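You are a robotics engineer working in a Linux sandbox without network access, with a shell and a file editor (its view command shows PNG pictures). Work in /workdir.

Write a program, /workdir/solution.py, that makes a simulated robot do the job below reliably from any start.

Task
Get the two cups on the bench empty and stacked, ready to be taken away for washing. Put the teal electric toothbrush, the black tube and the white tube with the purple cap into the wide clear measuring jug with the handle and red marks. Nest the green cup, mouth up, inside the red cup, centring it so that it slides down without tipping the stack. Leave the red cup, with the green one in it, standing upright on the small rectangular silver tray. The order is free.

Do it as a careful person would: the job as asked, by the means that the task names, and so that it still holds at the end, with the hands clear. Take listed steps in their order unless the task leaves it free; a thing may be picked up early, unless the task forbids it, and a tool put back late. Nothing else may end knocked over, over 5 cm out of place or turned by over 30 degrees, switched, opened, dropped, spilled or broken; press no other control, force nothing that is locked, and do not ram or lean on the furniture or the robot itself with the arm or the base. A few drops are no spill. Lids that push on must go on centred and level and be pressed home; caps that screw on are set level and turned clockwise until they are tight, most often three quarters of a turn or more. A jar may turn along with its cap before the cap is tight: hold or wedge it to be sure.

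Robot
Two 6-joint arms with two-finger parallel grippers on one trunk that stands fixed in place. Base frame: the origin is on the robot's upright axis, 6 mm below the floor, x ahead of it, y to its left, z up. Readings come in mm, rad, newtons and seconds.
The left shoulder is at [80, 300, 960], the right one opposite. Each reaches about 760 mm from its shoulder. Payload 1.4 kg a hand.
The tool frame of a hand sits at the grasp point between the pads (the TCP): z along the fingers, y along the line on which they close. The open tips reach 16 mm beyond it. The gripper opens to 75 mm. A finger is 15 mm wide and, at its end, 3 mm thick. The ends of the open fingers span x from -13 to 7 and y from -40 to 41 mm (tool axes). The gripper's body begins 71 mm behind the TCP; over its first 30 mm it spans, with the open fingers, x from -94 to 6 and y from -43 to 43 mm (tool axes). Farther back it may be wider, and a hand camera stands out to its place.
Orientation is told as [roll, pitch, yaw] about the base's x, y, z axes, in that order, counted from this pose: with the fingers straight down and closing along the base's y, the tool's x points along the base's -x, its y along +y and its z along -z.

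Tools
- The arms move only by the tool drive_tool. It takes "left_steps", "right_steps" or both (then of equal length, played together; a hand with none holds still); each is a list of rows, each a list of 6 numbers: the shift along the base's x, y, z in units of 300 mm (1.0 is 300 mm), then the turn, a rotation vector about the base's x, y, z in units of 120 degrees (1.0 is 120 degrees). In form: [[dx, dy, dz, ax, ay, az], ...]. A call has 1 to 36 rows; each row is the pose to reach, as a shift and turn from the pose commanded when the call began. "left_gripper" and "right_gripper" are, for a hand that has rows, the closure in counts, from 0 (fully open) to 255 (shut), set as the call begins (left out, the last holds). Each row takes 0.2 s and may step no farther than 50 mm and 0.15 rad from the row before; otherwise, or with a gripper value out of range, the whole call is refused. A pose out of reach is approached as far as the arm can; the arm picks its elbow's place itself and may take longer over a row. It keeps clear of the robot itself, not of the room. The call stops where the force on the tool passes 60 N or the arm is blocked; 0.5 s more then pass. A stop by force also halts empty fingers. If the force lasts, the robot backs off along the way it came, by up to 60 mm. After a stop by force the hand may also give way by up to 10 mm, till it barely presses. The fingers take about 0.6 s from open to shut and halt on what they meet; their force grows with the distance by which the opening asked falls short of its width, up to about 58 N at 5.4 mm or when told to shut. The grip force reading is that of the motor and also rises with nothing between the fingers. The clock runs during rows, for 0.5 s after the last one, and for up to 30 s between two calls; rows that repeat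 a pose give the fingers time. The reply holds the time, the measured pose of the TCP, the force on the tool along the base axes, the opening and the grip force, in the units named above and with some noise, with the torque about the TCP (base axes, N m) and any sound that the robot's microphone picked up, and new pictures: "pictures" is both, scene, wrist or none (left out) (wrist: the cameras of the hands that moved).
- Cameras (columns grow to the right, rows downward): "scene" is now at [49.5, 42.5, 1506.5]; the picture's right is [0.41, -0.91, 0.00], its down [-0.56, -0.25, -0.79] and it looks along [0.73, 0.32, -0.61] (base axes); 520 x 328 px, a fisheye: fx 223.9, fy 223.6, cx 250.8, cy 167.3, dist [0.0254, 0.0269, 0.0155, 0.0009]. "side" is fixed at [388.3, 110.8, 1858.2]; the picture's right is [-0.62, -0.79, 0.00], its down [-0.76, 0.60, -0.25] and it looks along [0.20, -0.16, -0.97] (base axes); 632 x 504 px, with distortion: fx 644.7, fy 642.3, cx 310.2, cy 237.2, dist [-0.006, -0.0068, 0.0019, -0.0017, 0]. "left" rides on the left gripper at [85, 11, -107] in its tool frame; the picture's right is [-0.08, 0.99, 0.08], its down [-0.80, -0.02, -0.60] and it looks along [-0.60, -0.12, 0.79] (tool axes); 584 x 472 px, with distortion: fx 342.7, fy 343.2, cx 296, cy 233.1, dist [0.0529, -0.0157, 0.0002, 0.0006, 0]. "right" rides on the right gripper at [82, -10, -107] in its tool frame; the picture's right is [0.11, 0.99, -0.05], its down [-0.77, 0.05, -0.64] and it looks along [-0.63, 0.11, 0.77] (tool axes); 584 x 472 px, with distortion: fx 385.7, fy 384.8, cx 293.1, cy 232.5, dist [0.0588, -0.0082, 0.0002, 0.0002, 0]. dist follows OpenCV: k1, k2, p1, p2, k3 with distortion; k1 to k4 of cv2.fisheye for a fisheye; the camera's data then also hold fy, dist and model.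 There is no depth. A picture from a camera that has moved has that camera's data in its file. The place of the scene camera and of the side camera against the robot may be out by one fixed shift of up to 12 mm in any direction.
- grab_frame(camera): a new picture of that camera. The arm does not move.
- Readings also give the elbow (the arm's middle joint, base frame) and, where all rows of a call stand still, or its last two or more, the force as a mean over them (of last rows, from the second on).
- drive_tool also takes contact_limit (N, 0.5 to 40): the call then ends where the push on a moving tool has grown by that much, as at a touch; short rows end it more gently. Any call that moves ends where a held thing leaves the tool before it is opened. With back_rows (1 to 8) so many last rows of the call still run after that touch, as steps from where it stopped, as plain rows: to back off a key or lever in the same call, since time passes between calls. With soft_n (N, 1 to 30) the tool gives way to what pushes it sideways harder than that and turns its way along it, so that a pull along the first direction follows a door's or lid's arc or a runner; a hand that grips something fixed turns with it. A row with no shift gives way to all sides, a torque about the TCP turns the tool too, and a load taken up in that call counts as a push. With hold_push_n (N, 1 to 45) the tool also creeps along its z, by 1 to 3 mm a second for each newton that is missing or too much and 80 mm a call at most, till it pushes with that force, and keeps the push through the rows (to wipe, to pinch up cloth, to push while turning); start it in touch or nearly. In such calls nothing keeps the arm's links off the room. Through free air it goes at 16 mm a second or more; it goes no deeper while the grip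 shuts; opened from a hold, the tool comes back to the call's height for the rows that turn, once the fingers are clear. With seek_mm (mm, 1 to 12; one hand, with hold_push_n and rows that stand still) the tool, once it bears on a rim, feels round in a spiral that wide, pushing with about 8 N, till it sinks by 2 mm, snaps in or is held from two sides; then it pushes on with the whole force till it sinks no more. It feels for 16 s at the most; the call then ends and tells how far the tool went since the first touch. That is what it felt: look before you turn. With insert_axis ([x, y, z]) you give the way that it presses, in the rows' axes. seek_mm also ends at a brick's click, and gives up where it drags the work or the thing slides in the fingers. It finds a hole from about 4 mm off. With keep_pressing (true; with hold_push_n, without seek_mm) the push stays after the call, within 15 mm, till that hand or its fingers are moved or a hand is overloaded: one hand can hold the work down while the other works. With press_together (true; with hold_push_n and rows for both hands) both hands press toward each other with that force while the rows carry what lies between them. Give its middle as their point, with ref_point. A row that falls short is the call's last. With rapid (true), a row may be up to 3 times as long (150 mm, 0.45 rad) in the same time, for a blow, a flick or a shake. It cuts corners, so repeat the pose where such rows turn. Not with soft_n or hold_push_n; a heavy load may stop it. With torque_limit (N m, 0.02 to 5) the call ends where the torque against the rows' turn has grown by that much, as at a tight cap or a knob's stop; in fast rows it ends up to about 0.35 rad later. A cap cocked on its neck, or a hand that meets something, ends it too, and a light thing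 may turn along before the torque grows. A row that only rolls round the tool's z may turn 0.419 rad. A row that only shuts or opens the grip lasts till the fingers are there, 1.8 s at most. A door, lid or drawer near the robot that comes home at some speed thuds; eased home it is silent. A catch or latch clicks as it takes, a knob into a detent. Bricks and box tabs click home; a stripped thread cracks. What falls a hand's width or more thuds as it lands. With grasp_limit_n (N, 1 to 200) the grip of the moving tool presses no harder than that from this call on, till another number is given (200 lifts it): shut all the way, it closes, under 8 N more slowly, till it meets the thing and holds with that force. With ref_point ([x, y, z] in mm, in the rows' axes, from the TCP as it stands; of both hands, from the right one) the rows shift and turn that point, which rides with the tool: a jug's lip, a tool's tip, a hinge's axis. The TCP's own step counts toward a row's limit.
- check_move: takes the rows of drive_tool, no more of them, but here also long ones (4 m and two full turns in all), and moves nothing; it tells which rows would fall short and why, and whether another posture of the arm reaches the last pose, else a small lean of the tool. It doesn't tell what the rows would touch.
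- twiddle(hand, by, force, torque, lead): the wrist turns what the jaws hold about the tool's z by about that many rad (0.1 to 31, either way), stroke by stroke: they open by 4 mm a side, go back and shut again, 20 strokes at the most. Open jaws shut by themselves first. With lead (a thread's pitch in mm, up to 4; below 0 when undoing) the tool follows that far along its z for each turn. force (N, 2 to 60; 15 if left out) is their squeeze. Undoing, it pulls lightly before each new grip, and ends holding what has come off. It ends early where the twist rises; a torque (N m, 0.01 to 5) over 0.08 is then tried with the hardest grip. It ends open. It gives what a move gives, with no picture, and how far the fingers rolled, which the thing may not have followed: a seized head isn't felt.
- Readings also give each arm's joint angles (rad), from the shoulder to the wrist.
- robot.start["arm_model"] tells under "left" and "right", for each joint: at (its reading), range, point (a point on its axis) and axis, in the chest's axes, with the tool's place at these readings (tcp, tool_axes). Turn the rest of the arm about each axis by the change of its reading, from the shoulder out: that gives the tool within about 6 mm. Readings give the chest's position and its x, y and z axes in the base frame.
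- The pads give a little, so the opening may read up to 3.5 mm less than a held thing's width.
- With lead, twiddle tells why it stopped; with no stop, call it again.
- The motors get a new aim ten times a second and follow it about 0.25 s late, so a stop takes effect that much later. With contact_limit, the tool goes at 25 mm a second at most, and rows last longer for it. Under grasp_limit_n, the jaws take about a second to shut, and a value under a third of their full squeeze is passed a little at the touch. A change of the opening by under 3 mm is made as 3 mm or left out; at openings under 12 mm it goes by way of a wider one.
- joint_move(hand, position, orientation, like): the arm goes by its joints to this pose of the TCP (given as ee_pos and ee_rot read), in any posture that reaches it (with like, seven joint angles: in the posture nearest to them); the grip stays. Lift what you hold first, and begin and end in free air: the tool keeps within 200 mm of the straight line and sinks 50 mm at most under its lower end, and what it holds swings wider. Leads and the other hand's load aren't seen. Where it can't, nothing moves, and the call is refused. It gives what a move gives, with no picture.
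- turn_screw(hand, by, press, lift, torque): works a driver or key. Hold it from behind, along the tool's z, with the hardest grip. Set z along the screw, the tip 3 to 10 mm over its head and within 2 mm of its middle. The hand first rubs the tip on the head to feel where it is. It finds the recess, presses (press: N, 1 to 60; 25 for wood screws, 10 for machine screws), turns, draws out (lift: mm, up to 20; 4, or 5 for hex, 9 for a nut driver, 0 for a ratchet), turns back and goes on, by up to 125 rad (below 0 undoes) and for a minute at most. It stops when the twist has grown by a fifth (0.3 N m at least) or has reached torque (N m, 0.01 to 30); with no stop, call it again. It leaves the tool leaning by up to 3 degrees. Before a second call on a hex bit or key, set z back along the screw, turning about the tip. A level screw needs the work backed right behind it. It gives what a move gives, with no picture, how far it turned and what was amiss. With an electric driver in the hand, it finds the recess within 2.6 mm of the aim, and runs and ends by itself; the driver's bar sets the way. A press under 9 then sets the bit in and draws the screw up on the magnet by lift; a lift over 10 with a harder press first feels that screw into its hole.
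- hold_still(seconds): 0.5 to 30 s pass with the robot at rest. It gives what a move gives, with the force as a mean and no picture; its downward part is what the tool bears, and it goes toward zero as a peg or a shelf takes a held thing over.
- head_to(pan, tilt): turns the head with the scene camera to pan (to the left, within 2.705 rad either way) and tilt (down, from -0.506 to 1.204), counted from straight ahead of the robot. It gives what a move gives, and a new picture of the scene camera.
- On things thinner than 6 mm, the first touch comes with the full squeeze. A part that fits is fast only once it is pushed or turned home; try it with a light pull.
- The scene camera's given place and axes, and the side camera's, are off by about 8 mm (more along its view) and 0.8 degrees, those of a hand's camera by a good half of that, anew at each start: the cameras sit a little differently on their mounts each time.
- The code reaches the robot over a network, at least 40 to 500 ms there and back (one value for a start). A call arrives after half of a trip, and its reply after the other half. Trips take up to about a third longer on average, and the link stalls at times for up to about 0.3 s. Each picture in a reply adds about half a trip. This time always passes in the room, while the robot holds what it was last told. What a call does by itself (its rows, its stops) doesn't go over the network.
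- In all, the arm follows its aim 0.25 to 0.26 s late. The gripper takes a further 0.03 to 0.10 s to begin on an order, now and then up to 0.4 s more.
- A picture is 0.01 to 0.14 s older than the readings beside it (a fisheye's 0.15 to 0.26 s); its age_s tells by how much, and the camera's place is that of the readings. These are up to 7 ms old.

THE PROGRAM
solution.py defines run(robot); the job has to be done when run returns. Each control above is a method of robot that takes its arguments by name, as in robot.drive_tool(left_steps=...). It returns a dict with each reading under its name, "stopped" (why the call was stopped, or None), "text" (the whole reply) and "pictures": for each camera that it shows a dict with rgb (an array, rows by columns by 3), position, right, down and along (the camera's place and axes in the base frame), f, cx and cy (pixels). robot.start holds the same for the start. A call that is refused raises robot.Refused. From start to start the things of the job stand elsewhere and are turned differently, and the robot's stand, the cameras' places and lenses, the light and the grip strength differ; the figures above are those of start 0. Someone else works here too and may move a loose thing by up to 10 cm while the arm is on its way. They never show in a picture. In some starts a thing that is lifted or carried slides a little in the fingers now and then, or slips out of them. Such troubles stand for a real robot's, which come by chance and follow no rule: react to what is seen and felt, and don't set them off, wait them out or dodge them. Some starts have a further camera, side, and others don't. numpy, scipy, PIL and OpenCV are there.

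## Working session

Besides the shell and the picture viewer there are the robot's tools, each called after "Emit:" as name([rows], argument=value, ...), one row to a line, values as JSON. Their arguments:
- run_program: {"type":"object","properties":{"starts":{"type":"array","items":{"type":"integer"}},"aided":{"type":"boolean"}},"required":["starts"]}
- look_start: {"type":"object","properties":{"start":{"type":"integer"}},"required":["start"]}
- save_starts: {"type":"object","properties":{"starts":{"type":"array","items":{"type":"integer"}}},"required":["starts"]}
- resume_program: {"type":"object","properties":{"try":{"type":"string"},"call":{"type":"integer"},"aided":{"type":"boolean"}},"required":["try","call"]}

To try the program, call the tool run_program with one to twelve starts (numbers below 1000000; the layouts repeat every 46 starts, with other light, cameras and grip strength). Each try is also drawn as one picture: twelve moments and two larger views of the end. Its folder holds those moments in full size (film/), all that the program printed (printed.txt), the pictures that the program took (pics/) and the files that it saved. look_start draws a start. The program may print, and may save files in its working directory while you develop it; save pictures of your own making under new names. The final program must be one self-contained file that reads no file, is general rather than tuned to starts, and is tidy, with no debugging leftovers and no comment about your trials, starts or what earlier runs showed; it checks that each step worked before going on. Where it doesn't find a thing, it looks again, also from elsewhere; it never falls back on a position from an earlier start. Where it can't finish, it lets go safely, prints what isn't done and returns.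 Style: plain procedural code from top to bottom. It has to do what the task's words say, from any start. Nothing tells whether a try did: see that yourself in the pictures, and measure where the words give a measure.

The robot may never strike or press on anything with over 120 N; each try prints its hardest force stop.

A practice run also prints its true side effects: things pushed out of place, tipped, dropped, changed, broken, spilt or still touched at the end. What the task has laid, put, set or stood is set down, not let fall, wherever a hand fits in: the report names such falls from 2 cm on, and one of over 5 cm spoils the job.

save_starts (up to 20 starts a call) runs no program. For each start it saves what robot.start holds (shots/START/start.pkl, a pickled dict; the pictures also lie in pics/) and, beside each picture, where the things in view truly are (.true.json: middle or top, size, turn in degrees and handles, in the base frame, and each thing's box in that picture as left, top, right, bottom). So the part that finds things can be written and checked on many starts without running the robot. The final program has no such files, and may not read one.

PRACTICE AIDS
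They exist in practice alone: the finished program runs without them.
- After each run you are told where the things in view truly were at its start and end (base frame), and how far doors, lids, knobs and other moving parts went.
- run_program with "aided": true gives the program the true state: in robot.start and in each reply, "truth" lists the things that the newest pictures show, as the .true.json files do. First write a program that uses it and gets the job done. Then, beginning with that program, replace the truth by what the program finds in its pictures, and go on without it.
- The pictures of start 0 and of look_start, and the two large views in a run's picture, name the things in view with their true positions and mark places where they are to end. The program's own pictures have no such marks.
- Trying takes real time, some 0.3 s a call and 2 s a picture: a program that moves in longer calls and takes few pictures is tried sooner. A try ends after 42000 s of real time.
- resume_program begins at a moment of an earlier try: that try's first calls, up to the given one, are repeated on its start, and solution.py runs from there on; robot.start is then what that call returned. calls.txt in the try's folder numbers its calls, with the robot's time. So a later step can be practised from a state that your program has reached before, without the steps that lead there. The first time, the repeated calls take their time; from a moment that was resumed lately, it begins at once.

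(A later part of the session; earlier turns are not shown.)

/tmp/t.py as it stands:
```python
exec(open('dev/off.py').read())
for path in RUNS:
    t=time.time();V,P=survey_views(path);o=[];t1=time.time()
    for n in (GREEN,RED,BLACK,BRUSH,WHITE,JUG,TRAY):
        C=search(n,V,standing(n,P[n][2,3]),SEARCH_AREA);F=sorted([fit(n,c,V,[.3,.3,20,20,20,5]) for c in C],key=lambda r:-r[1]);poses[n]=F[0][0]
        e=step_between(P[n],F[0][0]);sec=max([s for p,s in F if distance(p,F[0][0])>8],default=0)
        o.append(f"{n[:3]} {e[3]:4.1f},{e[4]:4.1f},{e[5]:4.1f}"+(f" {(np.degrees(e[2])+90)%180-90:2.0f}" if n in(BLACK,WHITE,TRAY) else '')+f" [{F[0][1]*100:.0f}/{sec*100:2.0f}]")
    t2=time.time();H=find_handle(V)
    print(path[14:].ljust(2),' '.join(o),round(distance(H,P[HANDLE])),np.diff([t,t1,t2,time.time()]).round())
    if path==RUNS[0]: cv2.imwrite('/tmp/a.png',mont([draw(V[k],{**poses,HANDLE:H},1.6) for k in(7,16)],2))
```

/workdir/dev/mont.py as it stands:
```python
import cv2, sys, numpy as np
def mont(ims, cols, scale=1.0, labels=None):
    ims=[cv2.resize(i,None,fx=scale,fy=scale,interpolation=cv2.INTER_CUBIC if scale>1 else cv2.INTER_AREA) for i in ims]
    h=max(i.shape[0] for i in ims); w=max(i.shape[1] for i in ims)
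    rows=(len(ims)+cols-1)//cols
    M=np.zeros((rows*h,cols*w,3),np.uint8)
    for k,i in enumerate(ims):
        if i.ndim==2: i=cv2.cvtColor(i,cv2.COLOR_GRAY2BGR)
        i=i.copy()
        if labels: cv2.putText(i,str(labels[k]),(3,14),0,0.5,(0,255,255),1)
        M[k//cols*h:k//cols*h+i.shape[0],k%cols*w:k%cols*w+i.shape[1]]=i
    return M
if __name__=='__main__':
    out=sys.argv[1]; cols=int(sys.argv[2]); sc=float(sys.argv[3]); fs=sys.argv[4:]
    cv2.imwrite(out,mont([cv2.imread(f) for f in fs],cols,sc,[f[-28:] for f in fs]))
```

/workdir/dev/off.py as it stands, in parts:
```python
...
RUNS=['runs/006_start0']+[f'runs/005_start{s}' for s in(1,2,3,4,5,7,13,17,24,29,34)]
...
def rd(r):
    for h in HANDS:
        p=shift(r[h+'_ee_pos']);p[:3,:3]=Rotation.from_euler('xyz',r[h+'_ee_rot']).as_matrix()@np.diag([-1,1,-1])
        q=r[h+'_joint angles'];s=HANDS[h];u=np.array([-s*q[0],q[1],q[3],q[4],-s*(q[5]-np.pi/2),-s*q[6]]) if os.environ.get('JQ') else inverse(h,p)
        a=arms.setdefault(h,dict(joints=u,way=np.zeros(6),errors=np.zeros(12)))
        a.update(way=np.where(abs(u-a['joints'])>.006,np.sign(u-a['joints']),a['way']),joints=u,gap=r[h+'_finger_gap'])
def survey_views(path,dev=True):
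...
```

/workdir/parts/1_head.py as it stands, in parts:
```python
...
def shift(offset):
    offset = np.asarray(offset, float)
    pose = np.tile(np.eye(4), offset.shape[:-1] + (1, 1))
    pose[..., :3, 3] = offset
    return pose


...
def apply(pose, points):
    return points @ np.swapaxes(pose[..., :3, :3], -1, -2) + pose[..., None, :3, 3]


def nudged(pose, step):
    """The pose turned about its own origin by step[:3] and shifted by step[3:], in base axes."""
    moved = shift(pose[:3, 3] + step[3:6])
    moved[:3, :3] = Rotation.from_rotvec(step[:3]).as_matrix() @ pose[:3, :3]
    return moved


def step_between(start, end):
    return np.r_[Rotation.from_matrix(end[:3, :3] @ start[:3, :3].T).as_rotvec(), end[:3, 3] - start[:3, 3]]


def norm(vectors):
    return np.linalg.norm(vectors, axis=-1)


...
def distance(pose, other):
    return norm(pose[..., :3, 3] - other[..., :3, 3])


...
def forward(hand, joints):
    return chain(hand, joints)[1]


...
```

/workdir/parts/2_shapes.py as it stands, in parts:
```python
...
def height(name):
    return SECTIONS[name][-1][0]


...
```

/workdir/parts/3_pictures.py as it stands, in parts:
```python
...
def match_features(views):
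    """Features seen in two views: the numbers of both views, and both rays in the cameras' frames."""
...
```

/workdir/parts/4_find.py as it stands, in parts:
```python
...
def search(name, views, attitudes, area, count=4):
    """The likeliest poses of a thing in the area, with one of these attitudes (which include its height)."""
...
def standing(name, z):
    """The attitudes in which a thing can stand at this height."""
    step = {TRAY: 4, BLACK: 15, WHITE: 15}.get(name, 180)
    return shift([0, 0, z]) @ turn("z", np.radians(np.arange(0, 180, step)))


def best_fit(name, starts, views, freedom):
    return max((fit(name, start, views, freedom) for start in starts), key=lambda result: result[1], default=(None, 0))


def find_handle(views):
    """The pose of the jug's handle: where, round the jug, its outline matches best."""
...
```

```bash
cd /workdir && time python3 /tmp/t.py; cat dev/ba.py | head -150
```

```text
0  gre  0.5,-6.2,-5.9 [40/ 0] red -3.5,-7.1,-6.9 [54/ 0] bla -0.5,-7.3,-8.5 -1 [63/31] too -2.3,-6.5,-0.1 [56/ 0] whi -3.8,-4.2,-3.8 -0 [52/ 0] jug 40.7,243.7,-3.7 [27/26] tra -5.9,-7.4,-8.0 -0 [60/55] 246 [ 1. 12.  1.]
1  gre  9.7,-4.0,-8.7 [36/ 0] red  7.0,-5.6,-9.1 [50/ 0] bla 11.5,-7.1,-10.3 -12 [51/ 0] too  9.3,-3.8,-4.5 [58/ 0] whi  6.6,-4.9,-6.1  5 [56/17] jug 169.0,362.8, 0.5 [27/24] tra  8.6,-4.2,-8.5 -1 [64/ 0] 486 [ 1. 11.  1.]
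2  gre -3.1,-7.8,-9.2 [35/ 0] red -7.0,-10.6,-11.8 [52/37] bla -2.3,-11.0,-12.6 -1 [53/ 0] too -5.5,-8.7,-3.2 [55/ 0] whi -8.4,-9.6,-7.3  0 [49/12] jug -109.7,345.5, 0.1 [21/20] tra -10.5,-8.5,-12.5 -2 [60/47] 295 [ 1. 11.  1.]
3  gre  0.3,17.1,-6.4 [32/ 0] red -0.8,20.0,-7.2 [44/ 0] bla  0.8,21.5,-8.0  1 [57/ 0] too -1.4,16.8,-1.1 [54/ 0] whi  2.0,15.6,-3.1 -2 [58/ 0] jug  3.7,21.3,-2.8 [45/17] tra -13.2,21.5,-8.7 -0 [59/57] 23 [ 1. 10.  1.]
4  gre -0.5,12.7,-7.4 [36/ 0] red -2.2,16.2,-8.8 [50/ 0] bla  0.0,16.7,-9.7  1 [60/ 0] too -1.4,12.9,-2.7 [53/ 0] whi  0.6,13.5,-4.6 -1 [54/ 0] jug -49.9,366.5, 2.0 [25/24] tra -10.6,15.7,-10.1  1 [60/52] 313 [ 1. 12.  1.]
5  gre -5.8,-17.0,-3.7 [33/ 0] red -7.4,-21.7,-4.9 [50/ 0] bla -6.2,-21.4,-4.4 -3 [61/ 0] too -6.5,-16.9, 1.0 [56/ 0] whi -10.6,-16.6,-2.1 -6 [48/ 0] jug -18.6,-18.2,-3.1 [47/24] tra -2.1,-20.1,-5.5 -2 [59/52] 56 [ 1. 12.  1.]
7  gre -8.7, 6.0, 0.2 [33/ 0] red -10.9, 6.2,-0.3 [56/ 0] bla -9.4, 6.4,-2.0  0 [61/ 0] too -10.5, 6.1, 4.7 [57/ 0] whi -9.0, 6.8, 1.7 -1 [56/ 0] jug -8.5, 6.9, 2.1 [47/29] tra -14.7, 5.0,-1.6  0 [65/ 0] 74 [ 1. 12.  1.]
13 gre  6.9,13.3,-11.3 [34/30] red  7.2,17.3,-14.9 [45/ 0] bla  5.0,24.3,-15.5 -65 [32/27] too  6.1,13.4,-8.2 [56/ 0] whi  6.7,13.0,-8.3  2 [61/ 0] jug -99.8,-164.9, 1.6 [21/20] tra -1.1,13.9,-12.8  0 [58/51] 213 [ 1. 12.  1.]
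17 gre -12.2,11.3,-8.8 [37/ 0] red -14.8,14.7,-11.2 [56/ 0] bla -12.0,15.3,-12.3  0 [60/ 9] too -13.4,11.0,-5.1 [56/ 0] whi -9.0,11.4,-6.4  2 [56/ 0] jug 139.3,239.3,-5.6 [22/20] tra -39.0, 0.8,-5.6 -0 [54/44] 235 [ 1. 11.  1.]
24 gre -3.7, 5.4,-5.1 [37/ 0] red -5.2, 6.8,-7.2 [58/ 0] bla -3.1, 6.0,-8.3  0 [63/ 0] too -4.9, 4.9,-0.6 [57/ 0] whi -4.1, 5.2,-3.7  2 [48/ 0] jug -103.8,-146.7,-1.0 [25/23] tra -8.9, 5.3,-6.3  0 [58/49] 267 [1. 9. 1.]
29 gre -8.5,-7.5,-4.6 [29/ 0] red -12.7,-10.4,-5.2 [55/ 0] bla -9.4,-9.1,-6.6 -1 [64/12] too -10.0,-7.2, 0.2 [57/ 0] whi -13.4,-8.0,-1.4 -1 [70/ 0] jug -18.0,-5.9,-2.4 [46/32] tra -6.1,-1.7,-7.3 -2 [61/39] 14 [ 1. 11.  1.]
34 gre -0.6,-3.8,-2.8 [35/ 0] red -2.1,-7.4,-5.7 [53/ 0] bla -0.3,-7.8,-7.5 -0 [63/ 0] too -1.8,-4.7, 1.4 [55/ 0] whi -4.1,-5.7,-3.5  3 [50/ 0] jug -9.1,-2.2, 0.2 [47/30] tra -3.6,-13.4,-10.1 -1 [54/48] 12 [ 1. 11.  1.]
import sys,time
from geo import *; from kin import *
import scipy.sparse as sp, scipy.sparse.linalg as spl
def norm_pts(c,px):
    K=np.array([[c['f'],0,c['cx']],[0,c['fy'],c['cy']],[0,0,1]])
    return cv2.undistortPoints(np.array(px,float).reshape(-1,1,2),K,np.array(c['dist'],float))[:,0]
def skew(v):
    S=np.zeros(v.shape[:-1]+(3,3));S[...,0,1]=-v[...,2];S[...,0,2]=v[...,1];S[...,1,2]=-v[...,0];return S-np.swapaxes(S,-1,-2)
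def bundle(C):
    sift=cv2.SIFT_create(contrastThreshold=0.02,enable_precise_upscale=True);F=[]
    for c in C:
        k,d=sift.detectAndCompute(cv2.cvtColor(c['rgb'],cv2.COLOR_RGB2GRAY),None)
        d=np.sqrt(d/d.sum(1,keepdims=True));F.append((norm_pts(c,[q.pt for q in k]),d))
    par={}
    def find(a):
        while par.setdefault(a,a)!=a: par[a]=par[par[a]];a=par[a]
        return a
    for i in range(len(C)):
        for j in range(i):
            S=F[i][1]@F[j][1].T;b=S.argmax(1);n=np.arange(len(b));s1=S[n,b].copy();mut=S.argmax(0)[b]==n;S[n,b]=0;s2=S.max(1)
            ok=mut&((1-s1)<0.6*(1-s2))&(np.linalg.norm(F[i][0]-F[j][0][b],axis=1)>0.006)
            if ok.sum()<15: continue
            a=n[ok];b=b[ok]
            E,m=cv2.findEssentialMat(F[i][0][a],F[j][0][b],np.eye(3),cv2.RANSAC,0.999,1/400)
            if m is None or m.sum()<14: continue
            R1,R2,t=cv2.decomposeEssentialMat(E[:3]);Rp=camR(C[j])@camR(C[i]).T
            if min(Rot.from_matrix(R@Rp.T).magnitude() for R in(R1,R2))>0.25: continue
            for x,y in zip(a[m[:,0]>0],b[m[:,0]>0]): par[find((i,x))]=find((j,y))
    tr={}
    for k in list(par): tr.setdefault(find(k),[]).append(k)
    R=np.array([Rot.from_matrix(camR(c)).as_matrix() for c in C]);t=np.array([c['position'] for c in C],float);Rp=R.copy();tp=t.copy()
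    X=[];obs=[]
    for v in tr.values():
        if len(v)<3 or len({i for i,_ in v})<len(v): continue
        A=np.zeros((3,3));b=np.zeros(3)
        for i,x in v:
            d=R[i].T@np.r_[F[i][0][x],1];d/=np.linalg.norm(d);M=np.eye(3)-np.outer(d,d)+1e-3*np.eye(3);A+=M;b+=M@(t[i]+700*d)
        p=np.linalg.solve(A,b)
        if min((R[i]@(p-t[i]))[2] for i,_ in v)<100: continue
        obs+=[(i,len(X),*F[i][0][x]) for i,x in v];X.append(p)
    X=np.array(X);obs=np.array(obs);ci=obs[:,0].astype(int);pi=obs[:,1].astype(int);n=len(C);m=len(obs)
    for it,sc in enumerate([20,10,5,3,2,2,1,1,1,.7,.7,.7,.5,.5,.5,.5,.5,.5,.5,.5]):
        d=X[pi]-t[ci];q=np.einsum('nij,nj->ni',R[ci],d);z=np.maximum(q[:,2],30)
        r=400*(q[:,:2]/z[:,None]-obs[:,2:]);e=np.linalg.norm(r,axis=1);w=1/np.sqrt(1+(e/sc)**2)/0.4
        Jq=np.zeros((m,2,3));Jq[:,0,0]=Jq[:,1,1]=400/z;Jq[:,:,2]=-400*q[:,:2]/z[:,None]**2
        JX=Jq@R[ci]*w[:,None,None];Jc=np.concatenate([JX@skew(d),-JX],2);r=(r*w[:,None]).ravel()
        rows=np.arange(2*m).reshape(m,2,1)
        A=sp.csr_matrix((Jc.ravel(),(np.repeat(rows,6,2).ravel(),np.broadcast_to((6*ci)[:,None,None]+np.arange(6),(m,2,6)).ravel())),(2*m,6*n))
        B=sp.csr_matrix((JX.ravel(),(np.repeat(rows,3,2).ravel(),np.broadcast_to((3*pi)[:,None,None]+np.arange(3),(m,2,3)).ravel())),(2*m,3*len(X)))
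        V=np.zeros((len(X),3,3));np.add.at(V,pi,np.swapaxes(JX,1,2)@JX);Vi=sp.block_diag(np.linalg.inv(V+1e-5*np.eye(3)),'csr')
        W=(A.T@B);pw=np.tile([1/.04**2]*3+[1/8**2]*3,n)
        cur=np.c_[Rot.from_matrix(np.swapaxes(R,1,2)@Rp).as_rotvec(),t-tp].ravel()
        H=(A.T@A-W@Vi@W.T).toarray()+np.diag(pw);g=A.T@r-W@(Vi@(B.T@r))+pw*cur
        dc=-np.linalg.solve(H,g);X-=np.clip((Vi@(B.T@r+W.T@dc)).reshape(-1,3),-100,100);dc=dc.reshape(-1,6)
        R=R@np.swapaxes(Rot.from_rotvec(dc[:,:3]).as_matrix(),1,2);t=t+dc[:,3:]
    print('pts',len(X),'med err',np.median(e),'inl/cam',np.bincount(ci[e<1],minlength=n))
    return R,t,X
if __name__=='__main__':
  np.set_printoptions(precision=1,suppress=True,linewidth=160)
  for st in range(4):
    L=pickle.load(open(f'runs/004_start{st}/log.pkl','rb'));out={}
    I=[(h,r) for h in SIDE for t,r in L[2:] if h in r.get('pictures',{})]
    C=[r['pictures'][h] for h,r in I]
    R,t,X=bundle(C)
    pickle.dump((R,t,X),open(f'runs/004_start{st}/ba.pkl','wb'))
    if st==0:
      for k,(h,r) in enumerate(I):
        E=R[k].T@camR(C[k]); print(h[0],np.degrees(joints(r,h)).round(),Rot.from_matrix(E).as_rotvec(degrees=True),t[k]-C[k]['position'])
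real	2m38.865s
user	2m39.648s
sys	0m5.238s
```

View /workdir/start0/pics/000_scene.png

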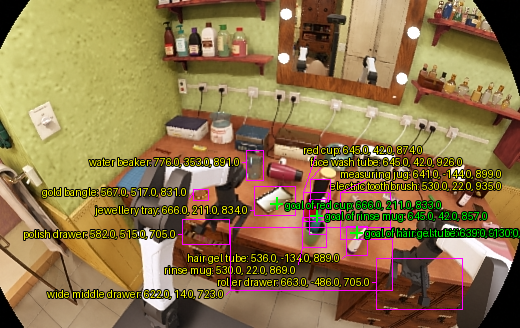

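```bash
cd /workdir && cat > /tmp/g0.py <<'E'
exec(open('dev/off.py').read())
D=[]
for path in RUNS:
    V,P=survey_views(path)
    z=P[GREEN][2,3]
    for n in (GREEN,RED,BLACK,BRUSH,WHITE,JUG,TRAY):
        zz=z+{BLACK:5,BRUSH:5}.get(n,0)
        poses[n],s=best_fit(n,search(n,V,standing(n,zz),SEARCH_AREA),V,[1,1,20,20,20,5])
        if n==RED: z=poses[n][2,3]
        e=step_between(P[n],poses[n]);print(n[:3],e[3:].round(1),round(s,2),end=' ')
    H=find_handle(V);print(distance(H,P[HANDLE]).round())
    D.append(dict(path=path,P=P,F=dict(poses),M=match_features(V),V=[{k:v[k] for k in('hand','lens','mount','way','arms','pose')} for v in V],E={h:arms[h]['errors'] for h in HANDS}))
pickle.dump(D,open('/tmp/gauge.pkl','wb'))
E
time python3 /tmp/g0.py
```

```text
gre [ 1.6 -6.3 -6. ] 0.4 red [-3.8 -7.1 -6.9] 0.54 bla [-2.7 -7.4 -8.7] 0.62 too [-3.1 -6.6 -0.3] 0.56 whi [-4.2 -4.2 -3.8] 0.52 jug [-4.3 -5.2 -7.4] 0.43 tra [-5.1 -7.8 -8.2] 0.62 20.0
gre [10.1 -4.3 -8.8] 0.36 red [ 6.7 -5.3 -9.1] 0.5 bla [  8.5  -5.2 -10.2] 0.57 too [ 8.5 -3.7 -4.7] 0.58 whi [ 6.8 -4.6 -6.6] 0.56 jug [ 5.7 -1.8 -7.8] 0.46 tra [ 9.9 -4.2 -9.1] 0.64 14.0
gre [-3.  -7.2 -9.3] 0.35 red [ -7.7 -10.9 -11.7] 0.52 bla [ -3.8 -11.5 -12.8] 0.54 too [-6.6 -9.  -3.7] 0.55 whi [-8.8 -9.6 -7.5] 0.49 jug [-8.7 -6.3 -7. ] 0.43 tra [ -2.9  -8.9 -15.4] 0.61 14.0
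gre [ 0.7 18.  -6.5] 0.32 red [-1.1 19.9 -7.2] 0.44 bla [-0.5 21.  -8.1] 0.56 too [-2.5 16.4 -1.3] 0.55 whi [ 1.9 15.5 -3.3] 0.58 jug [ 4.5 21.  -3.7] 0.46 tra [-13.5  21.4  -9.1] 0.59 24.0
gre [ 0.3 12.3 -7.5] 0.36 red [-2.5 16.2 -8.8] 0.5 bla [-0.8 16.5 -9.8] 0.6 too [-2.7 12.6 -2.7] 0.53 whi [ 0.5 13.6 -4.7] 0.54 jug [ 1.6 14.7 -7.2] 0.44 tra [ -5.7  16.1 -11.7] 0.63 23.0
gre [ -5.1 -17.7  -3.7] 0.33 red [ -8.  -21.7  -4.7] 0.5 bla [ -7.4 -21.4  -4.5] 0.6 too [ -7.5 -17.1   0.7] 0.55 whi [-10.7 -16.4  -2.3] 0.49 jug [-17.7 -17.8  -3.6] 0.49 tra [ -1.6 -20.5  -5.3] 0.59 54.0
gre [-7.9  6.1  0. ] 0.32 red [-10.8   6.   -0.3] 0.56 bla [-10.5   6.6  -2. ] 0.61 too [-10.9   6.1   4.6] 0.56 whi [-9.   6.8  1.6] 0.56 jug [-7.3  6.3  2. ] 0.47 tra [-15.    4.9  -1.5] 0.65 73.0
gre [  7.2  13.7 -11.3] 0.34 red [  5.9  17.3 -14.7] 0.46 bla [  7.7  16.9 -16. ] 0.65 too [ 5.  13.4 -8.5] 0.56 whi [ 6.4 12.9 -8.7] 0.61 jug [ 12.8  17.2 -11.2] 0.44 tra [ -0.5  14.  -13.2] 0.59 135.0
gre [-12.   11.6  -8.8] 0.37 red [-17.2  15.3 -10.6] 0.56 bla [-14.2  15.2 -12.5] 0.61 too [-14.7  10.9  -5.3] 0.56 whi [-9.2 11.3 -6.5] 0.56 jug [ -8.8  16.1 -10.7] 0.46 tra [-21.4  16.5 -14. ] 0.68 23.0
gre [-2.8  5.8 -5.2] 0.37 red [-5.5  6.8 -7.2] 0.58 bla [-4.2  5.8 -8.5] 0.63 too [-5.7  4.8 -0.7] 0.57 whi [-4.3  4.9 -3.8] 0.48 jug [-3.   7.9 -4.6] 0.48 tra [-7.   4.9 -7.2] 0.59 33.0
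gre [-7.4 -8.1 -4.6] 0.29 red [-12.9 -10.5  -5.3] 0.55 bla [-10.4  -9.   -6.7] 0.64 too [-10.8  -7.4   0.1] 0.57 whi [-13.5  -8.1  -1.5] 0.7 jug [-17.   -7.9  -5.3] 0.46 tra [-6.5 -3.1 -6.8] 0.63 8.0
gre [ 0.2 -3.2 -2.8] 0.35 red [-2.9 -7.6 -5.6] 0.53 bla [-1.4 -8.  -7.6] 0.63 too [-2.7 -4.9  1.2] 0.55 whi [-4.5 -5.7 -3.6] 0.51 jug [-8.7 -2.2 -0.5] 0.46 tra [ -1.3  -8.5 -10.1] 0.57 11.0
real	3m7.816s
user	3m28.776s
sys	0m7.144s
```

```bash
cd /workdir && cat > /tmp/g1.py <<'E'
exec(open('dev/off.py').read())
D=pickle.load(open('/tmp/gauge.pkl','rb'))
np.set_printoptions(precision=2)
def cams(V,x):
    out=[]
    for hi,h in enumerate(HANDS):
        e=x[hi];vs=[v for v in V if v['hand']==h]
        q=np.array([v['arms'][h][0] for v in vs]);way=np.array([v['way'] for v in vs])
        b1=q[:,1];b2=q[:,1]+q[:,2]-ELBOW_ZERO;b3=q[:,1:4].sum(1)
        sag=np.zeros(q.shape);sag[:,1]=(.32+e[12])*np.sin(b1)+e[13]*np.sin(b2);sag[:,2]=e[14]*np.sin(b2)+e[15]*np.sin(b3);sag[:,3]=(.43+e[16])*np.sin(b3);sag[:,4]=.5*np.cos(b3)*np.sin(q[:,4])
        T=shift(e[17:20])@forward(h,q+e[:6]+np.radians(sag)-BACKLASH*way+e[20:26]*(q-[0,.2,1.7,0,0,0]))
        out+=[t@nudged(v['mount'],e[6:12]) for t,v in zip(T,vs)]
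    return np.array(out)
def solve(d,spread,anchor):
    V=d['V'];f,s,fr,sr=d['M']
    N=[GREEN,RED,JUG,WHITE,TRAY]
    X=np.array([d['F'][n][:3,3]+[0,0,height(n)*.7-(3 if n in(WHITE,JUG) else 0)] for n in N]);Y=np.array([d['P'][n][:3,3]+[0,0,height(n)*.7] for n in N])
    C0=np.array([v['pose'] for v in V]);Xc=apply(np.linalg.inv(C0),X)
    def res(g):
        C=cams(V,g.reshape(2,-1)*spread)
        a=np.einsum("nij,nj->ni",C[f,:3,:3],fr);b=np.einsum("nij,nj->ni",C[s,:3,:3],sr);bl=C[f,:3,3]-C[s,:3,3];pl=np.cross(a,bl)
        return 380*(pl*b).sum(1)/np.hypot(norm(pl),norm(np.cross(b,bl))),(apply(C,Xc).mean(0)-Y).ravel()
    g=np.zeros((2,len(spread)));g[:,:12]=np.array([d['E'][h] for h in HANDS])/spread[:12];g=g.ravel();I=np.eye(len(g))
    for it in range(6):
        m,a=res(g);R=[res(g+1e-3*ax) if spread[i%len(spread)]>1e-8 else (m,a) for i,ax in enumerate(I)];J=np.array([(r[0]-m)/1e-3 for r in R]);A=np.array([(r[1]-a)/1e-3 for r in R])*anchor
        W=J/(1+(m/.7)**2)**1.5*WT
        g-=np.linalg.solve(W@J.T+A@A.T+I,W@m+A@a*anchor+g)
    m,a=res(g);return g.reshape(2,-1)*spread,a.reshape(-1,3),np.minimum(m*m,1).sum(),(abs(m)<1).sum(),np.median(abs(m[abs(m)<1]))
base=[0.025, 0.012, 0.012, 0.035, 0.035, 0.05, 0.005, 0.005, 0.005, 3, 3, 3];Z=1e-9
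if __name__=='__main__':
  for WT,name,sp in [(1,'base',base+[Z]*14),(10,'base w10',base+[Z]*14),(10,'sag',base+[.5]*5+[Z]*9),(10,'mount',base+[Z]*5+[3]*3+[Z]*6),(10,'gain',base+[Z]*8+[.005]*6)]:
    for anchor in(0,2):
        R=[solve(d,np.array(sp),anchor) for d in D[:8]]
        print(name,anchor,'cost',np.mean([r[2] for r in R]).round(1),'inl',np.mean([r[3] for r in R]),np.mean([r[4] for r in R]).round(3),'gauge rms',np.sqrt(np.mean([r[1]**2 for r in R],(0,1))),'mean',np.mean([r[1] for r in R],(0,1)))
        E=np.concatenate([r[0] for r in R]);E[:,:9]=np.degrees(E[:,:9]);E[:,20:]*=100;k=np.array(sp)>1e-8
        print('   mean',E.mean(0)[k]);print('   std ',E.std(0)[k])
E
time python3 /tmp/g1.py
```

```text
base 0 cost 4365.5 inl 2695.375 0.313 gauge rms [ 7.4  12.52  8.84] mean [-2.04  2.93 -7.89]
   mean [ 0.17  0.45  0.01 -0.03 -0.08  1.65 -0.02 -0.12  0.01 -1.56  0.25  1.89]
   std  [1.53 0.36 0.54 2.36 1.58 1.94 0.35 0.26 0.06 3.23 2.33 4.83]
base 2 cost 4686.5 inl 2389.125 0.362 gauge rms [2.   1.07 1.25] mean [-0.41  0.06 -0.33]
   mean [-0.1   0.5  -1.77  1.57 -0.1   1.71 -0.02 -0.1   0.01 -4.66  0.29  3.14]
   std  [0.7  0.67 0.99 2.47 1.56 1.95 0.33 0.29 0.05 5.39 2.26 8.15]
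base w10 0 cost 4362.0 inl 2696.625 0.312 gauge rms [ 7.35 12.45  9.  ] mean [-1.92  2.79 -7.99]
   mean [ 0.16  0.46  0.01 -0.03 -0.08  1.66 -0.02 -0.12  0.01 -1.65  0.27  2.03]
   std  [1.53 0.36 0.59 2.41 1.57 1.94 0.35 0.26 0.06 3.33 2.35 5.07]
base w10 2 cost 4517.4 inl 2548.75 0.332 gauge rms [4.5  2.31 2.48] mean [-2.15  0.65 -1.95]
   mean [-0.04  0.43 -1.23  1.17 -0.1   1.69 -0.02 -0.1   0.   -3.16  0.3   1.75]
   std  [0.77 0.51 0.71 2.28 1.57 1.94 0.35 0.27 0.08 4.8  2.26 7.19]
sag 0 cost 4244.1 inl 2766.0 0.28 gauge rms [ 7.6  12.41 10.38] mean [-0.71  2.71 -9.54]
   mean [ 0.15  0.63  0.13 -0.19 -0.08  1.61 -0.01 -0.1   0.01 -1.39  0.27  2.71  0.06 -0.1  -0.19  0.45 -0.29]
   std  [1.53 0.7  0.94 2.37 1.57 1.88 0.34 0.26 0.06 3.32 2.3  4.94 0.22 0.67 0.66 0.39 0.5 ]
sag 2 cost 4404.7 inl 2627.625 0.305 gauge rms [3.91 1.81 2.54] mean [-1.4   0.3  -2.05]
   mean [-0.07  0.85 -2.12  1.29 -0.09  1.65 -0.01 -0.07 -0.01 -2.76  0.17  1.51  0.05 -0.31  0.54  0.54 -0.4 ]
   std  [0.78 0.91 1.3  2.37 1.56 1.9  0.35 0.27 0.08 4.05 2.24 6.51 0.27 0.67 0.47 0.54 0.55]
mount 0 cost 4322.9 inl 2728.375 0.305 gauge rms [ 7.32 11.24  9.38] mean [-1.87  2.09 -8.52]
   mean [ 0.09  0.49  0.1  -0.15 -0.09  1.66 -0.01 -0.12  0.01 -1.47  0.34  2.01  0.01  0.02  0.01]
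   std  [1.38 0.37 0.45 2.47 1.58 1.95 0.35 0.26 0.06 3.58 2.27 5.01 1.13 1.35 4.11]
mount 2 cost 4322.2 inl 2727.625 0.304 gauge rms [1.66 1.07 1.3 ] mean [-0.02 -0.01 -0.09]
   mean [-0.19  0.48  0.06 -0.1  -0.09  1.66 -0.01 -0.12  0.01 -1.51  0.35  1.98  1.77  0.53  8.17]
   std  [0.58 0.36 0.45 2.45 1.58 1.94 0.35 0.26 0.06 3.58 2.26 5.02 9.59 2.81 5.33]
gain 0 cost 4198.0 inl 2790.0 0.267 gauge rms [ 7.89 14.45 10.83] mean [-1.85  2.63 -9.82]
   mean [ 0.14  0.39  0.39 -0.13 -0.08  1.63 -0.01 -0.07  0.01 -1.2   0.32  1.7   0.09 -0.31 -0.48 -0.49  0.02  0.06]
   std  [1.76 0.48 0.74 2.25 1.58 1.92 0.33 0.23 0.06 3.09 2.3  4.88 0.12 0.39 0.4  0.28 0.17 0.08]
gain 2 cost 4379.7 inl 2640.125 0.295 gauge rms [3.65 1.59 2.19] mean [-1.06  0.26 -1.57]
   mean [-0.07  0.64 -1.45  1.31 -0.08  1.62 -0.02 -0.1   0.   -2.89  0.13  1.26 -0.15 -0.3  -0.31 -0.38  0.13 -0.07]
   std  [0.75 1.03 1.08 2.12 1.58 1.86 0.37 0.24 0.06 3.69 2.26 6.57 0.22 0.5  0.35 0.41 0.18 0.11]
real	0m25.786s
user	0m50.370s
sys	0m0.379s
```

```bash
cd /workdir && cat > /tmp/g2.py <<'E'
__name__='x';exec(open('/tmp/g1.py').read())
base=[0.011, 0.012, 0.012, 0.04, 0.035, 0.05, 0.005, 0.005, 0.005, 3, 3, 3]
for WT,name,sp in [(5,'mount',base+[Z]*5+[9,4,8]+[Z]*6),(5,'mount+sag',base+[.3]*5+[9,4,8]+[Z]*6),(5,'mount+gain',base+[Z]*5+[9,4,8]+[.004]*6),(5,'all',base+[.3]*5+[9,4,8]+[.004]*6)]:
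    for anchor in(0,2):
        R=[solve(d,np.array(sp),anchor) for d in D]
        print(name,anchor,'cost',np.mean([r[2] for r in R]).round(1),'inl',np.mean([r[3] for r in R]),np.mean([r[4] for r in R]).round(3),'gauge rms',np.sqrt(np.mean([r[1]**2 for r in R],(0,1))),'mean',np.mean([r[1] for r in R],(0,1)))
        E=np.concatenate([r[0] for r in R]);E[:,:9]=np.degrees(E[:,:9]);E[:,20:]*=100;k=np.array(sp)>1e-8
        if anchor:print('   mean',E.mean(0)[k]);print('   std ',E.std(0)[k])
        if anchor and name=='mount+gain':print(E[:12,k][:,:15]);print(np.mean([r[1] for r in R],0))
E
time python3 /tmp/g2.py
```

```text
mount 0 cost 4218.5 inl 2743.5833333333335 0.299 gauge rms [7.95 3.58 8.51] mean [-4.28  0.77 -7.28]
mount 2 cost 4218.7 inl 2742.3333333333335 0.298 gauge rms [1.68 1.22 1.51] mean [-0.    0.   -0.01]
   mean [-0.04  0.45  0.13  0.25  0.12  0.95  0.06 -0.05 -0.   -1.1   0.53  1.32  3.99 -0.16  8.24]
   std  [0.59 0.38 0.49 2.33 1.55 2.24 0.33 0.29 0.08 3.31 3.4  4.47 9.86 2.99 4.83]
mount+sag 0 cost 4107.8 inl 2798.6666666666665 0.266 gauge rms [ 9.62  3.58 10.84] mean [-0.5   0.68 -8.56]
mount+sag 2 cost 4114.8 inl 2792.25 0.265 gauge rms [1.68 1.21 1.44] mean [-0.    0.   -0.01]
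   mean [-0.04  0.88  0.12 -0.    0.12  0.94  0.05 -0.06 -0.   -0.43  0.43  2.29 -0.04 -0.14 -0.16  0.47 -0.37  2.06 -0.25 10.64]
   std  [0.59 0.46 0.66 2.34 1.55 2.21 0.32 0.28 0.09 3.22 3.33 4.4  0.16 0.32 0.28 0.23 0.28 9.87 3.43 4.78]
mount+gain 0 cost 4085.8 inl 2803.1666666666665 0.256 gauge rms [ 8.48  3.16 13.7 ] mean [-2.9   0.87 -6.47]
mount+gain 2 cost 4085.8 inl 2803.0 0.256 gauge rms [1.68 1.22 1.5 ] mean [-0.    0.   -0.01]
   mean [-0.05  0.41  0.49  0.14  0.12  0.93  0.05 -0.02 -0.   -0.73  0.37  1.49  3.51 -0.09 10.36  0.09 -0.25 -0.4  -0.44  0.    0.06]
   std  [ 0.6   0.51  0.64  2.31  1.55  2.26  0.31  0.27  0.07  3.15  3.03  4.1  10.22  2.92  5.32  0.12  0.3   0.35  0.25  0.14  0.09]
[[  0.07   1.15   0.03  -0.97   1.75   1.62  -0.38  -0.07  -0.     2.32   1.83   2.47  -0.82   6.75  15.91]
 [ -0.75   0.01   0.39   1.07  -0.85   4.84  -0.07   0.04   0.04   0.2    0.35   3.     5.25   1.44   4.07]
 [ -1.24   1.08  -0.34  -3.92  -2.93   2.43   0.32  -0.25   0.1   -3.6   -4.15  -0.39 -14.73  -0.8    9.18]
 [ -0.46  -0.03   1.44  -1.92  -1.19  -3.47   0.06  -0.29  -0.07   1.32   0.49   7.26  -3.05   0.65  15.74]
 [  1.2    0.77   0.64   1.24   3.26   0.15   0.21  -0.31  -0.03  -7.08   1.13   7.83   7.25   0.07  13.53]
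 [ -0.02   0.73   0.4    0.69   0.07   0.06  -0.27   0.03  -0.09   3.56   4.12  -1.22   4.56   1.07  12.22]
 [ -0.04   0.43   1.73  -0.67   1.71   2.33   0.16   0.04  -0.01  -2.47   1.7    4.16   9.82   6.91  16.31]
 [ -1.33   0.72  -0.87  -3.39  -1.95   1.67   0.04   0.13   0.11  -2.62  -4.18  -0.94 -19.67   3.27   7.13]
 [  0.26   0.37   0.34   1.15  -0.11   2.29   0.47   0.1   -0.07  -2.12   4.78   6.91   5.31  -5.27  11.06]
 [ -0.28   0.32  -0.3   -0.85  -0.42   4.96   0.04   0.02   0.06   0.3   -1.59   1.62  -7.12  -0.95   7.83]
 [  0.04   0.12   1.03  -1.65  -0.19   0.05   0.07  -0.13  -0.    -0.07   0.1    5.39  -3.46  -0.92  14.24]
 [ -0.81   0.06   0.64   4.61  -2.02   1.57  -0.78  -0.19   0.03  -5.99   0.19   1.67  22.24   0.02   2.08]]
[[ 2.82 -0.14  1.56]
 [-0.83 -0.66  0.1 ]
 [-0.37  1.31 -0.8 ]
 [-0.47 -0.15  0.58]
 [-1.17 -0.36 -1.5 ]]
all 0 cost 4059.8 inl 2815.5 0.248 gauge rms [ 7.44  3.37 10.75] mean [-2.57  0.85 -9.89]
all 2 cost 4058.9 inl 2816.75 0.248 gauge rms [1.67 1.22 1.43] mean [-0.    0.   -0.01]
   mean [-0.04  0.86  0.23  0.06  0.12  0.93  0.04 -0.06 -0.   -0.37  0.34  1.68 -0.15 -0.18 -0.08  0.42 -0.46  2.45 -0.25 10.47 -0.   -0.02 -0.24 -0.23  0.07  0.02]
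   std  [ 0.58  0.46  0.59  2.33  1.55  2.25  0.31  0.27  0.08  3.18  3.06  4.05  0.15  0.31  0.21  0.32  0.26 10.18  3.09  5.13  0.11  0.2   0.28  0.28  0.14  0.09]
real	0m43.567s
user	1m22.586s
sys	0m0.448s
```

```bash
cd /workdir && cat > /tmp/f.py <<'E'
exec(open('dev/off.py').read())
np.set_printoptions(precision=2)
for path in RUNS[1:5]+['runs/004_start0','runs/004_start1']:
    L=pickle.load(open(path+'/log.pkl','rb'))
    if path==RUNS[1]: print({k:v for k,v in L[5][1].items() if k not in('pictures','truth')}); print(L[5][1]['truth'][:2]); print({k:v for k,v in L[5][1]['pictures']['left'].items() if k!='rgb'})
    for h,s in HANDS.items():
        C=[];Q=[];Q2=[]
        for t,r in L:
            if isinstance(t[1],dict) and h+'_ee_pos' in r and (not C or abs(t[1][h]-C[-1]).max()>1e-6):
                q=r[h+'_joint angles'];Q.append([-s*q[0],q[1],q[3],q[4],-s*(q[5]-np.pi/2),-s*q[6]]);C.append(t[1][h]);rd(r);Q2.append(arms[h]['joints'])
        C=np.array(C);Q=np.array(Q);E=np.degrees(C-Q)[1:];W=np.sign(np.diff(C,axis=0));big=abs(np.diff(C,axis=0))>.03
        o=[]
        for j in range(6):
            A=np.c_[W[big[:,j],j],np.ones(big[:,j].sum())];x=np.linalg.lstsq(A,E[big[:,j],j],rcond=None)[0];o.append([*x,(E[big[:,j],j]-A@x).std()])
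        print(path,h,len(C),*np.array(o).T,np.degrees(Q-Q2).std(0))
        if path==RUNS[1] and h=='left': print(np.c_[np.degrees(np.diff(C,axis=0)),E])
E
python3 /tmp/f.py
```

```text
{'stopped': None, 'text': "t: 10.1\nleft_ee_pos: [320.8, 379.1, 1002.2]\nleft_ee_rot: [0.733, -0.522, -0.902]\nleft_ft_force: [1.5, -0.6, 2.5]\nleft_mean force: [1.53, -1.27, 2.32]\nleft_moment: [-0.04, 0.07, 0.0]\nleft_finger_gap: 75.1\nleft_grip_force: 0.1\nleft_joint angles: [-0.18, -0.684, 0.0, 2.438, 0.518, 1.559, -0.871]\nleft_elbow: [-84.7, 274.2, 1165.1]\nright_ee_pos: [363.5, -290.0, 1080.9]\nright_ee_rot: [0.005, -0.417, 0.426]\nright_ft_force: [-0.9, 0.5, -2.9]\nright_mean force: [-0.37, 0.28, -2.36]\nright_moment: [-0.02, 0.02, -0.08]\nright_finger_gap: 75.1\nright_grip_force: 0.1\nright_joint angles: [-0.007, -0.007, 0.0, 1.431, 1.337, 1.395, -0.401]\nright_elbow: [77.9, -300.0, 1223.9]\nleft joints allow a turn about the tool's z of: [1.047, -3.142]\nchest position: [0.1, 0.1, 959.9]\nchest axes: [[1.0, 0.0, 0.0], [0.0, 1.0, 0.0], [0.0, 0.0, 1.0]]\nhead pan, tilt: [-0.002, 0.85]", 't': 10.1, 'left_ee_pos': [320.8, 379.1, 1002.2], 'left_ee_rot': [0.733, -0.522, -0.902], 'left_ft_force': [1.5, -0.6, 2.5], 'left_mean force': [1.53, -1.27, 2.32], 'left_moment': [-0.04, 0.07, 0.0], 'left_finger_gap': 75.1, 'left_grip_force': 0.1, 'left_joint angles': [-0.18, -0.684, 0.0, 2.438, 0.518, 1.559, -0.871], 'left_elbow': [-84.7, 274.2, 1165.1], 'right_ee_pos': [363.5, -290.0, 1080.9], 'right_ee_rot': [0.005, -0.417, 0.426], 'right_ft_force': [-0.9, 0.5, -2.9], 'right_mean force': [-0.37, 0.28, -2.36], 'right_moment': [-0.02, 0.02, -0.08], 'right_finger_gap': 75.1, 'right_grip_force': 0.1, 'right_joint angles': [-0.007, -0.007, 0.0, 1.431, 1.337, 1.395, -0.401], 'right_elbow': [77.9, -300.0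, 1223.9], "left joints allow a turn about the tool's z of": [1.047, -3.142], 'chest position': [0.1, 0.1, 959.9], 'chest axes': [[1.0, 0.0, 0.0], [0.0, 1.0, 0.0], [0.0, 0.0, 1.0]], 'head pan, tilt': [-0.002, 0.85]}
[{'name': 'electric toothbrush', 'centre': [533.0, 84.0, 920.0], 'size': [30.0, 30.0, 207.0], 'yaw': 77.0, 'tilt': 0, 'foot_top_z': [817.0, 1024.0]}, {'name': 'measuring jug', 'centre': [537.0, -179.0, 884.0], 'size': [173.0, 120.0, 145.0], 'yaw': -174.0, 'tilt': 0, 'foot_top_z': [812.0, 957.0], 'handles': [[457.0, -187.0, 891.0]]}]
{'position': array([ 202.5,  430.5, 1032.3]), 'right': array([0.41, 0.6 , 0.69]), 'down': array([-0.17, -0.69,  0.7 ]), 'along': array([ 0.9 , -0.41, -0.18]), 'f': 406.6, 'cx': 296.1, 'cy': 235.3, 'fy': 407.0, 'dist': array([ 0.07, -0.02,  0.  , -0.  ,  0.  ]), 'model': 'radial', 'age_s': 0.099}
runs/005_start1 left 12 [0.13 0.5  0.47 0.4  0.42 0.2 ] [-0.12  0.03  0.11 -0.16 -0.02  0.02] [0.16 0.11 0.24 0.34 0.16 0.25] [0.05 0.06 0.07 0.06 0.06 0.08]
[[  0.59  -5.49 -15.86  -1.45  10.52  23.46   0.19  -0.47  -0.38  -0.04   0.45   0.55]
 [  9.38 -38.77  58.93 -47.35 -10.54  26.52  -0.34  -0.34   0.74  -0.58  -0.69   0.08]
 [ 41.74  51.23 -51.57  52.79  54.98  -6.99   0.04   0.53  -0.64   0.59   0.26   0.08]
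 [-26.1    0.23 -30.97  -9.85  -7.32  70.26  -0.11  -0.44   0.3   -0.38  -0.36   0.56]
 [-25.02 -12.69  23.61   4.41 -37.12 -89.79  -0.21  -0.58   0.59   0.37  -0.36  -0.43]
 [ -8.92  28.56 -35.75   4.16  42.24 -49.78  -0.25   0.53  -0.44  -0.69   0.58  -0.13]
 [-36.54 -44.05  90.71 -74.89 -64.9  -67.35  -0.35  -0.26   0.43  -0.58  -0.32  -0.44]
 [-16.39  26.15 -42.79  65.94 -39.71   9.72  -0.18   0.51  -0.53   0.44  -0.27  -0.12]
 [ 20.74   6.2  -24.05   6.81  36.34  50.59   0.28   0.52  -0.46   0.49   0.5    0.34]
 [ -7.19  -7.94   5.95 -14.58  -3.48  91.2   -0.38  -0.71   0.73  -0.68  -0.69  -0.08]
 [ 48.3   -8.93   5.93  12.56  29.5  -34.38   0.08  -0.47   0.42   0.25   0.22  -0.03]]
runs/005_start1 right 12 [0.16 0.42 0.4  0.25 0.4  0.32] [ 0.05 -0.01 -0.06 -0.1  -0.1   0.05] [0.06 0.1  0.22 0.21 0.15 0.22] [0.04 0.05 0.07 0.06 0.04 0.07]
runs/005_start2 left 12 [ 0.13  0.43  0.3   0.43  0.35 -0.01] [ 0.01 -0.22  0.28 -0.15  0.07 -0.01] [0.13 0.19 0.36 0.23 0.22 0.24] [0.02 0.04 0.05 0.05 0.03 0.06]
runs/005_start2 right 12 [0.36 0.44 0.39 0.32 0.33 0.31] [-0.09  0.   -0.21  0.07 -0.11 -0.05] [0.15 0.25 0.4  0.43 0.27 0.18] [0.06 0.03 0.05 0.04 0.07 0.06]
runs/005_start3 left 12 [0.19 0.56 0.32 0.46 0.4  0.31] [-0.09  0.06  0.01 -0.15 -0.05  0.03] [0.08 0.13 0.25 0.14 0.16 0.15] [0.04 0.04 0.04 0.06 0.03 0.04]
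runs/005_start3 right 12 [0.2  0.5  0.46 0.39 0.47 0.24] [ 0.06  0.05  0.05 -0.11 -0.06 -0.03] [0.13 0.14 0.29 0.23 0.15 0.27] [0.06 0.07 0.11 0.1  0.05 0.08]
runs/005_start4 left 12 [0.19 0.47 0.47 0.36 0.4  0.36] [-0.04 -0.   -0.05 -0.13  0.02 -0.06] [0.07 0.17 0.17 0.18 0.16 0.12] [0.05 0.06 0.06 0.03 0.06 0.07]
runs/005_start4 right 12 [0.24 0.39 0.34 0.44 0.33 0.12] [-0.03  0.02  0.04 -0.22 -0.1   0.02] [0.08 0.14 0.23 0.23 0.2  0.15] [0.05 0.06 0.11 0.09 0.06 0.06]
runs/004_start0 left 47 [0.19 0.52 0.69 0.56 0.3  0.24] [ 0.41  0.5  -1.88  1.33  0.65 -0.25] [0.18 0.42 0.57 0.39 0.24 0.16] [0.06 0.05 0.07 0.07 0.09 0.05]
runs/004_start0 right 47 [0.18 0.47 0.75 0.51 0.34 0.36] [-0.38  0.38 -1.96  1.41  0.18  0.3 ] [0.12 0.47 0.45 0.38 0.2  0.15] [0.05 0.04 0.07 0.06 0.08 0.05]
runs/004_start1 left 47 [0.24 0.47 0.39 0.51 0.52 0.28] [ 0.7   0.1   0.86 -2.24  0.37 -0.24] [0.16 0.39 0.33 0.32 0.32 0.29] [0.04 0.05 0.07 0.08 0.07 0.05]
runs/004_start1 right 47 [0.13 0.49 0.66 0.49 0.23 0.32] [ 0.32  0.54 -2.01  1.16  0.47  0.21] [0.17 0.4  0.45 0.31 0.25 0.16] [0.04 0.05 0.07 0.07 0.08 0.06]
```

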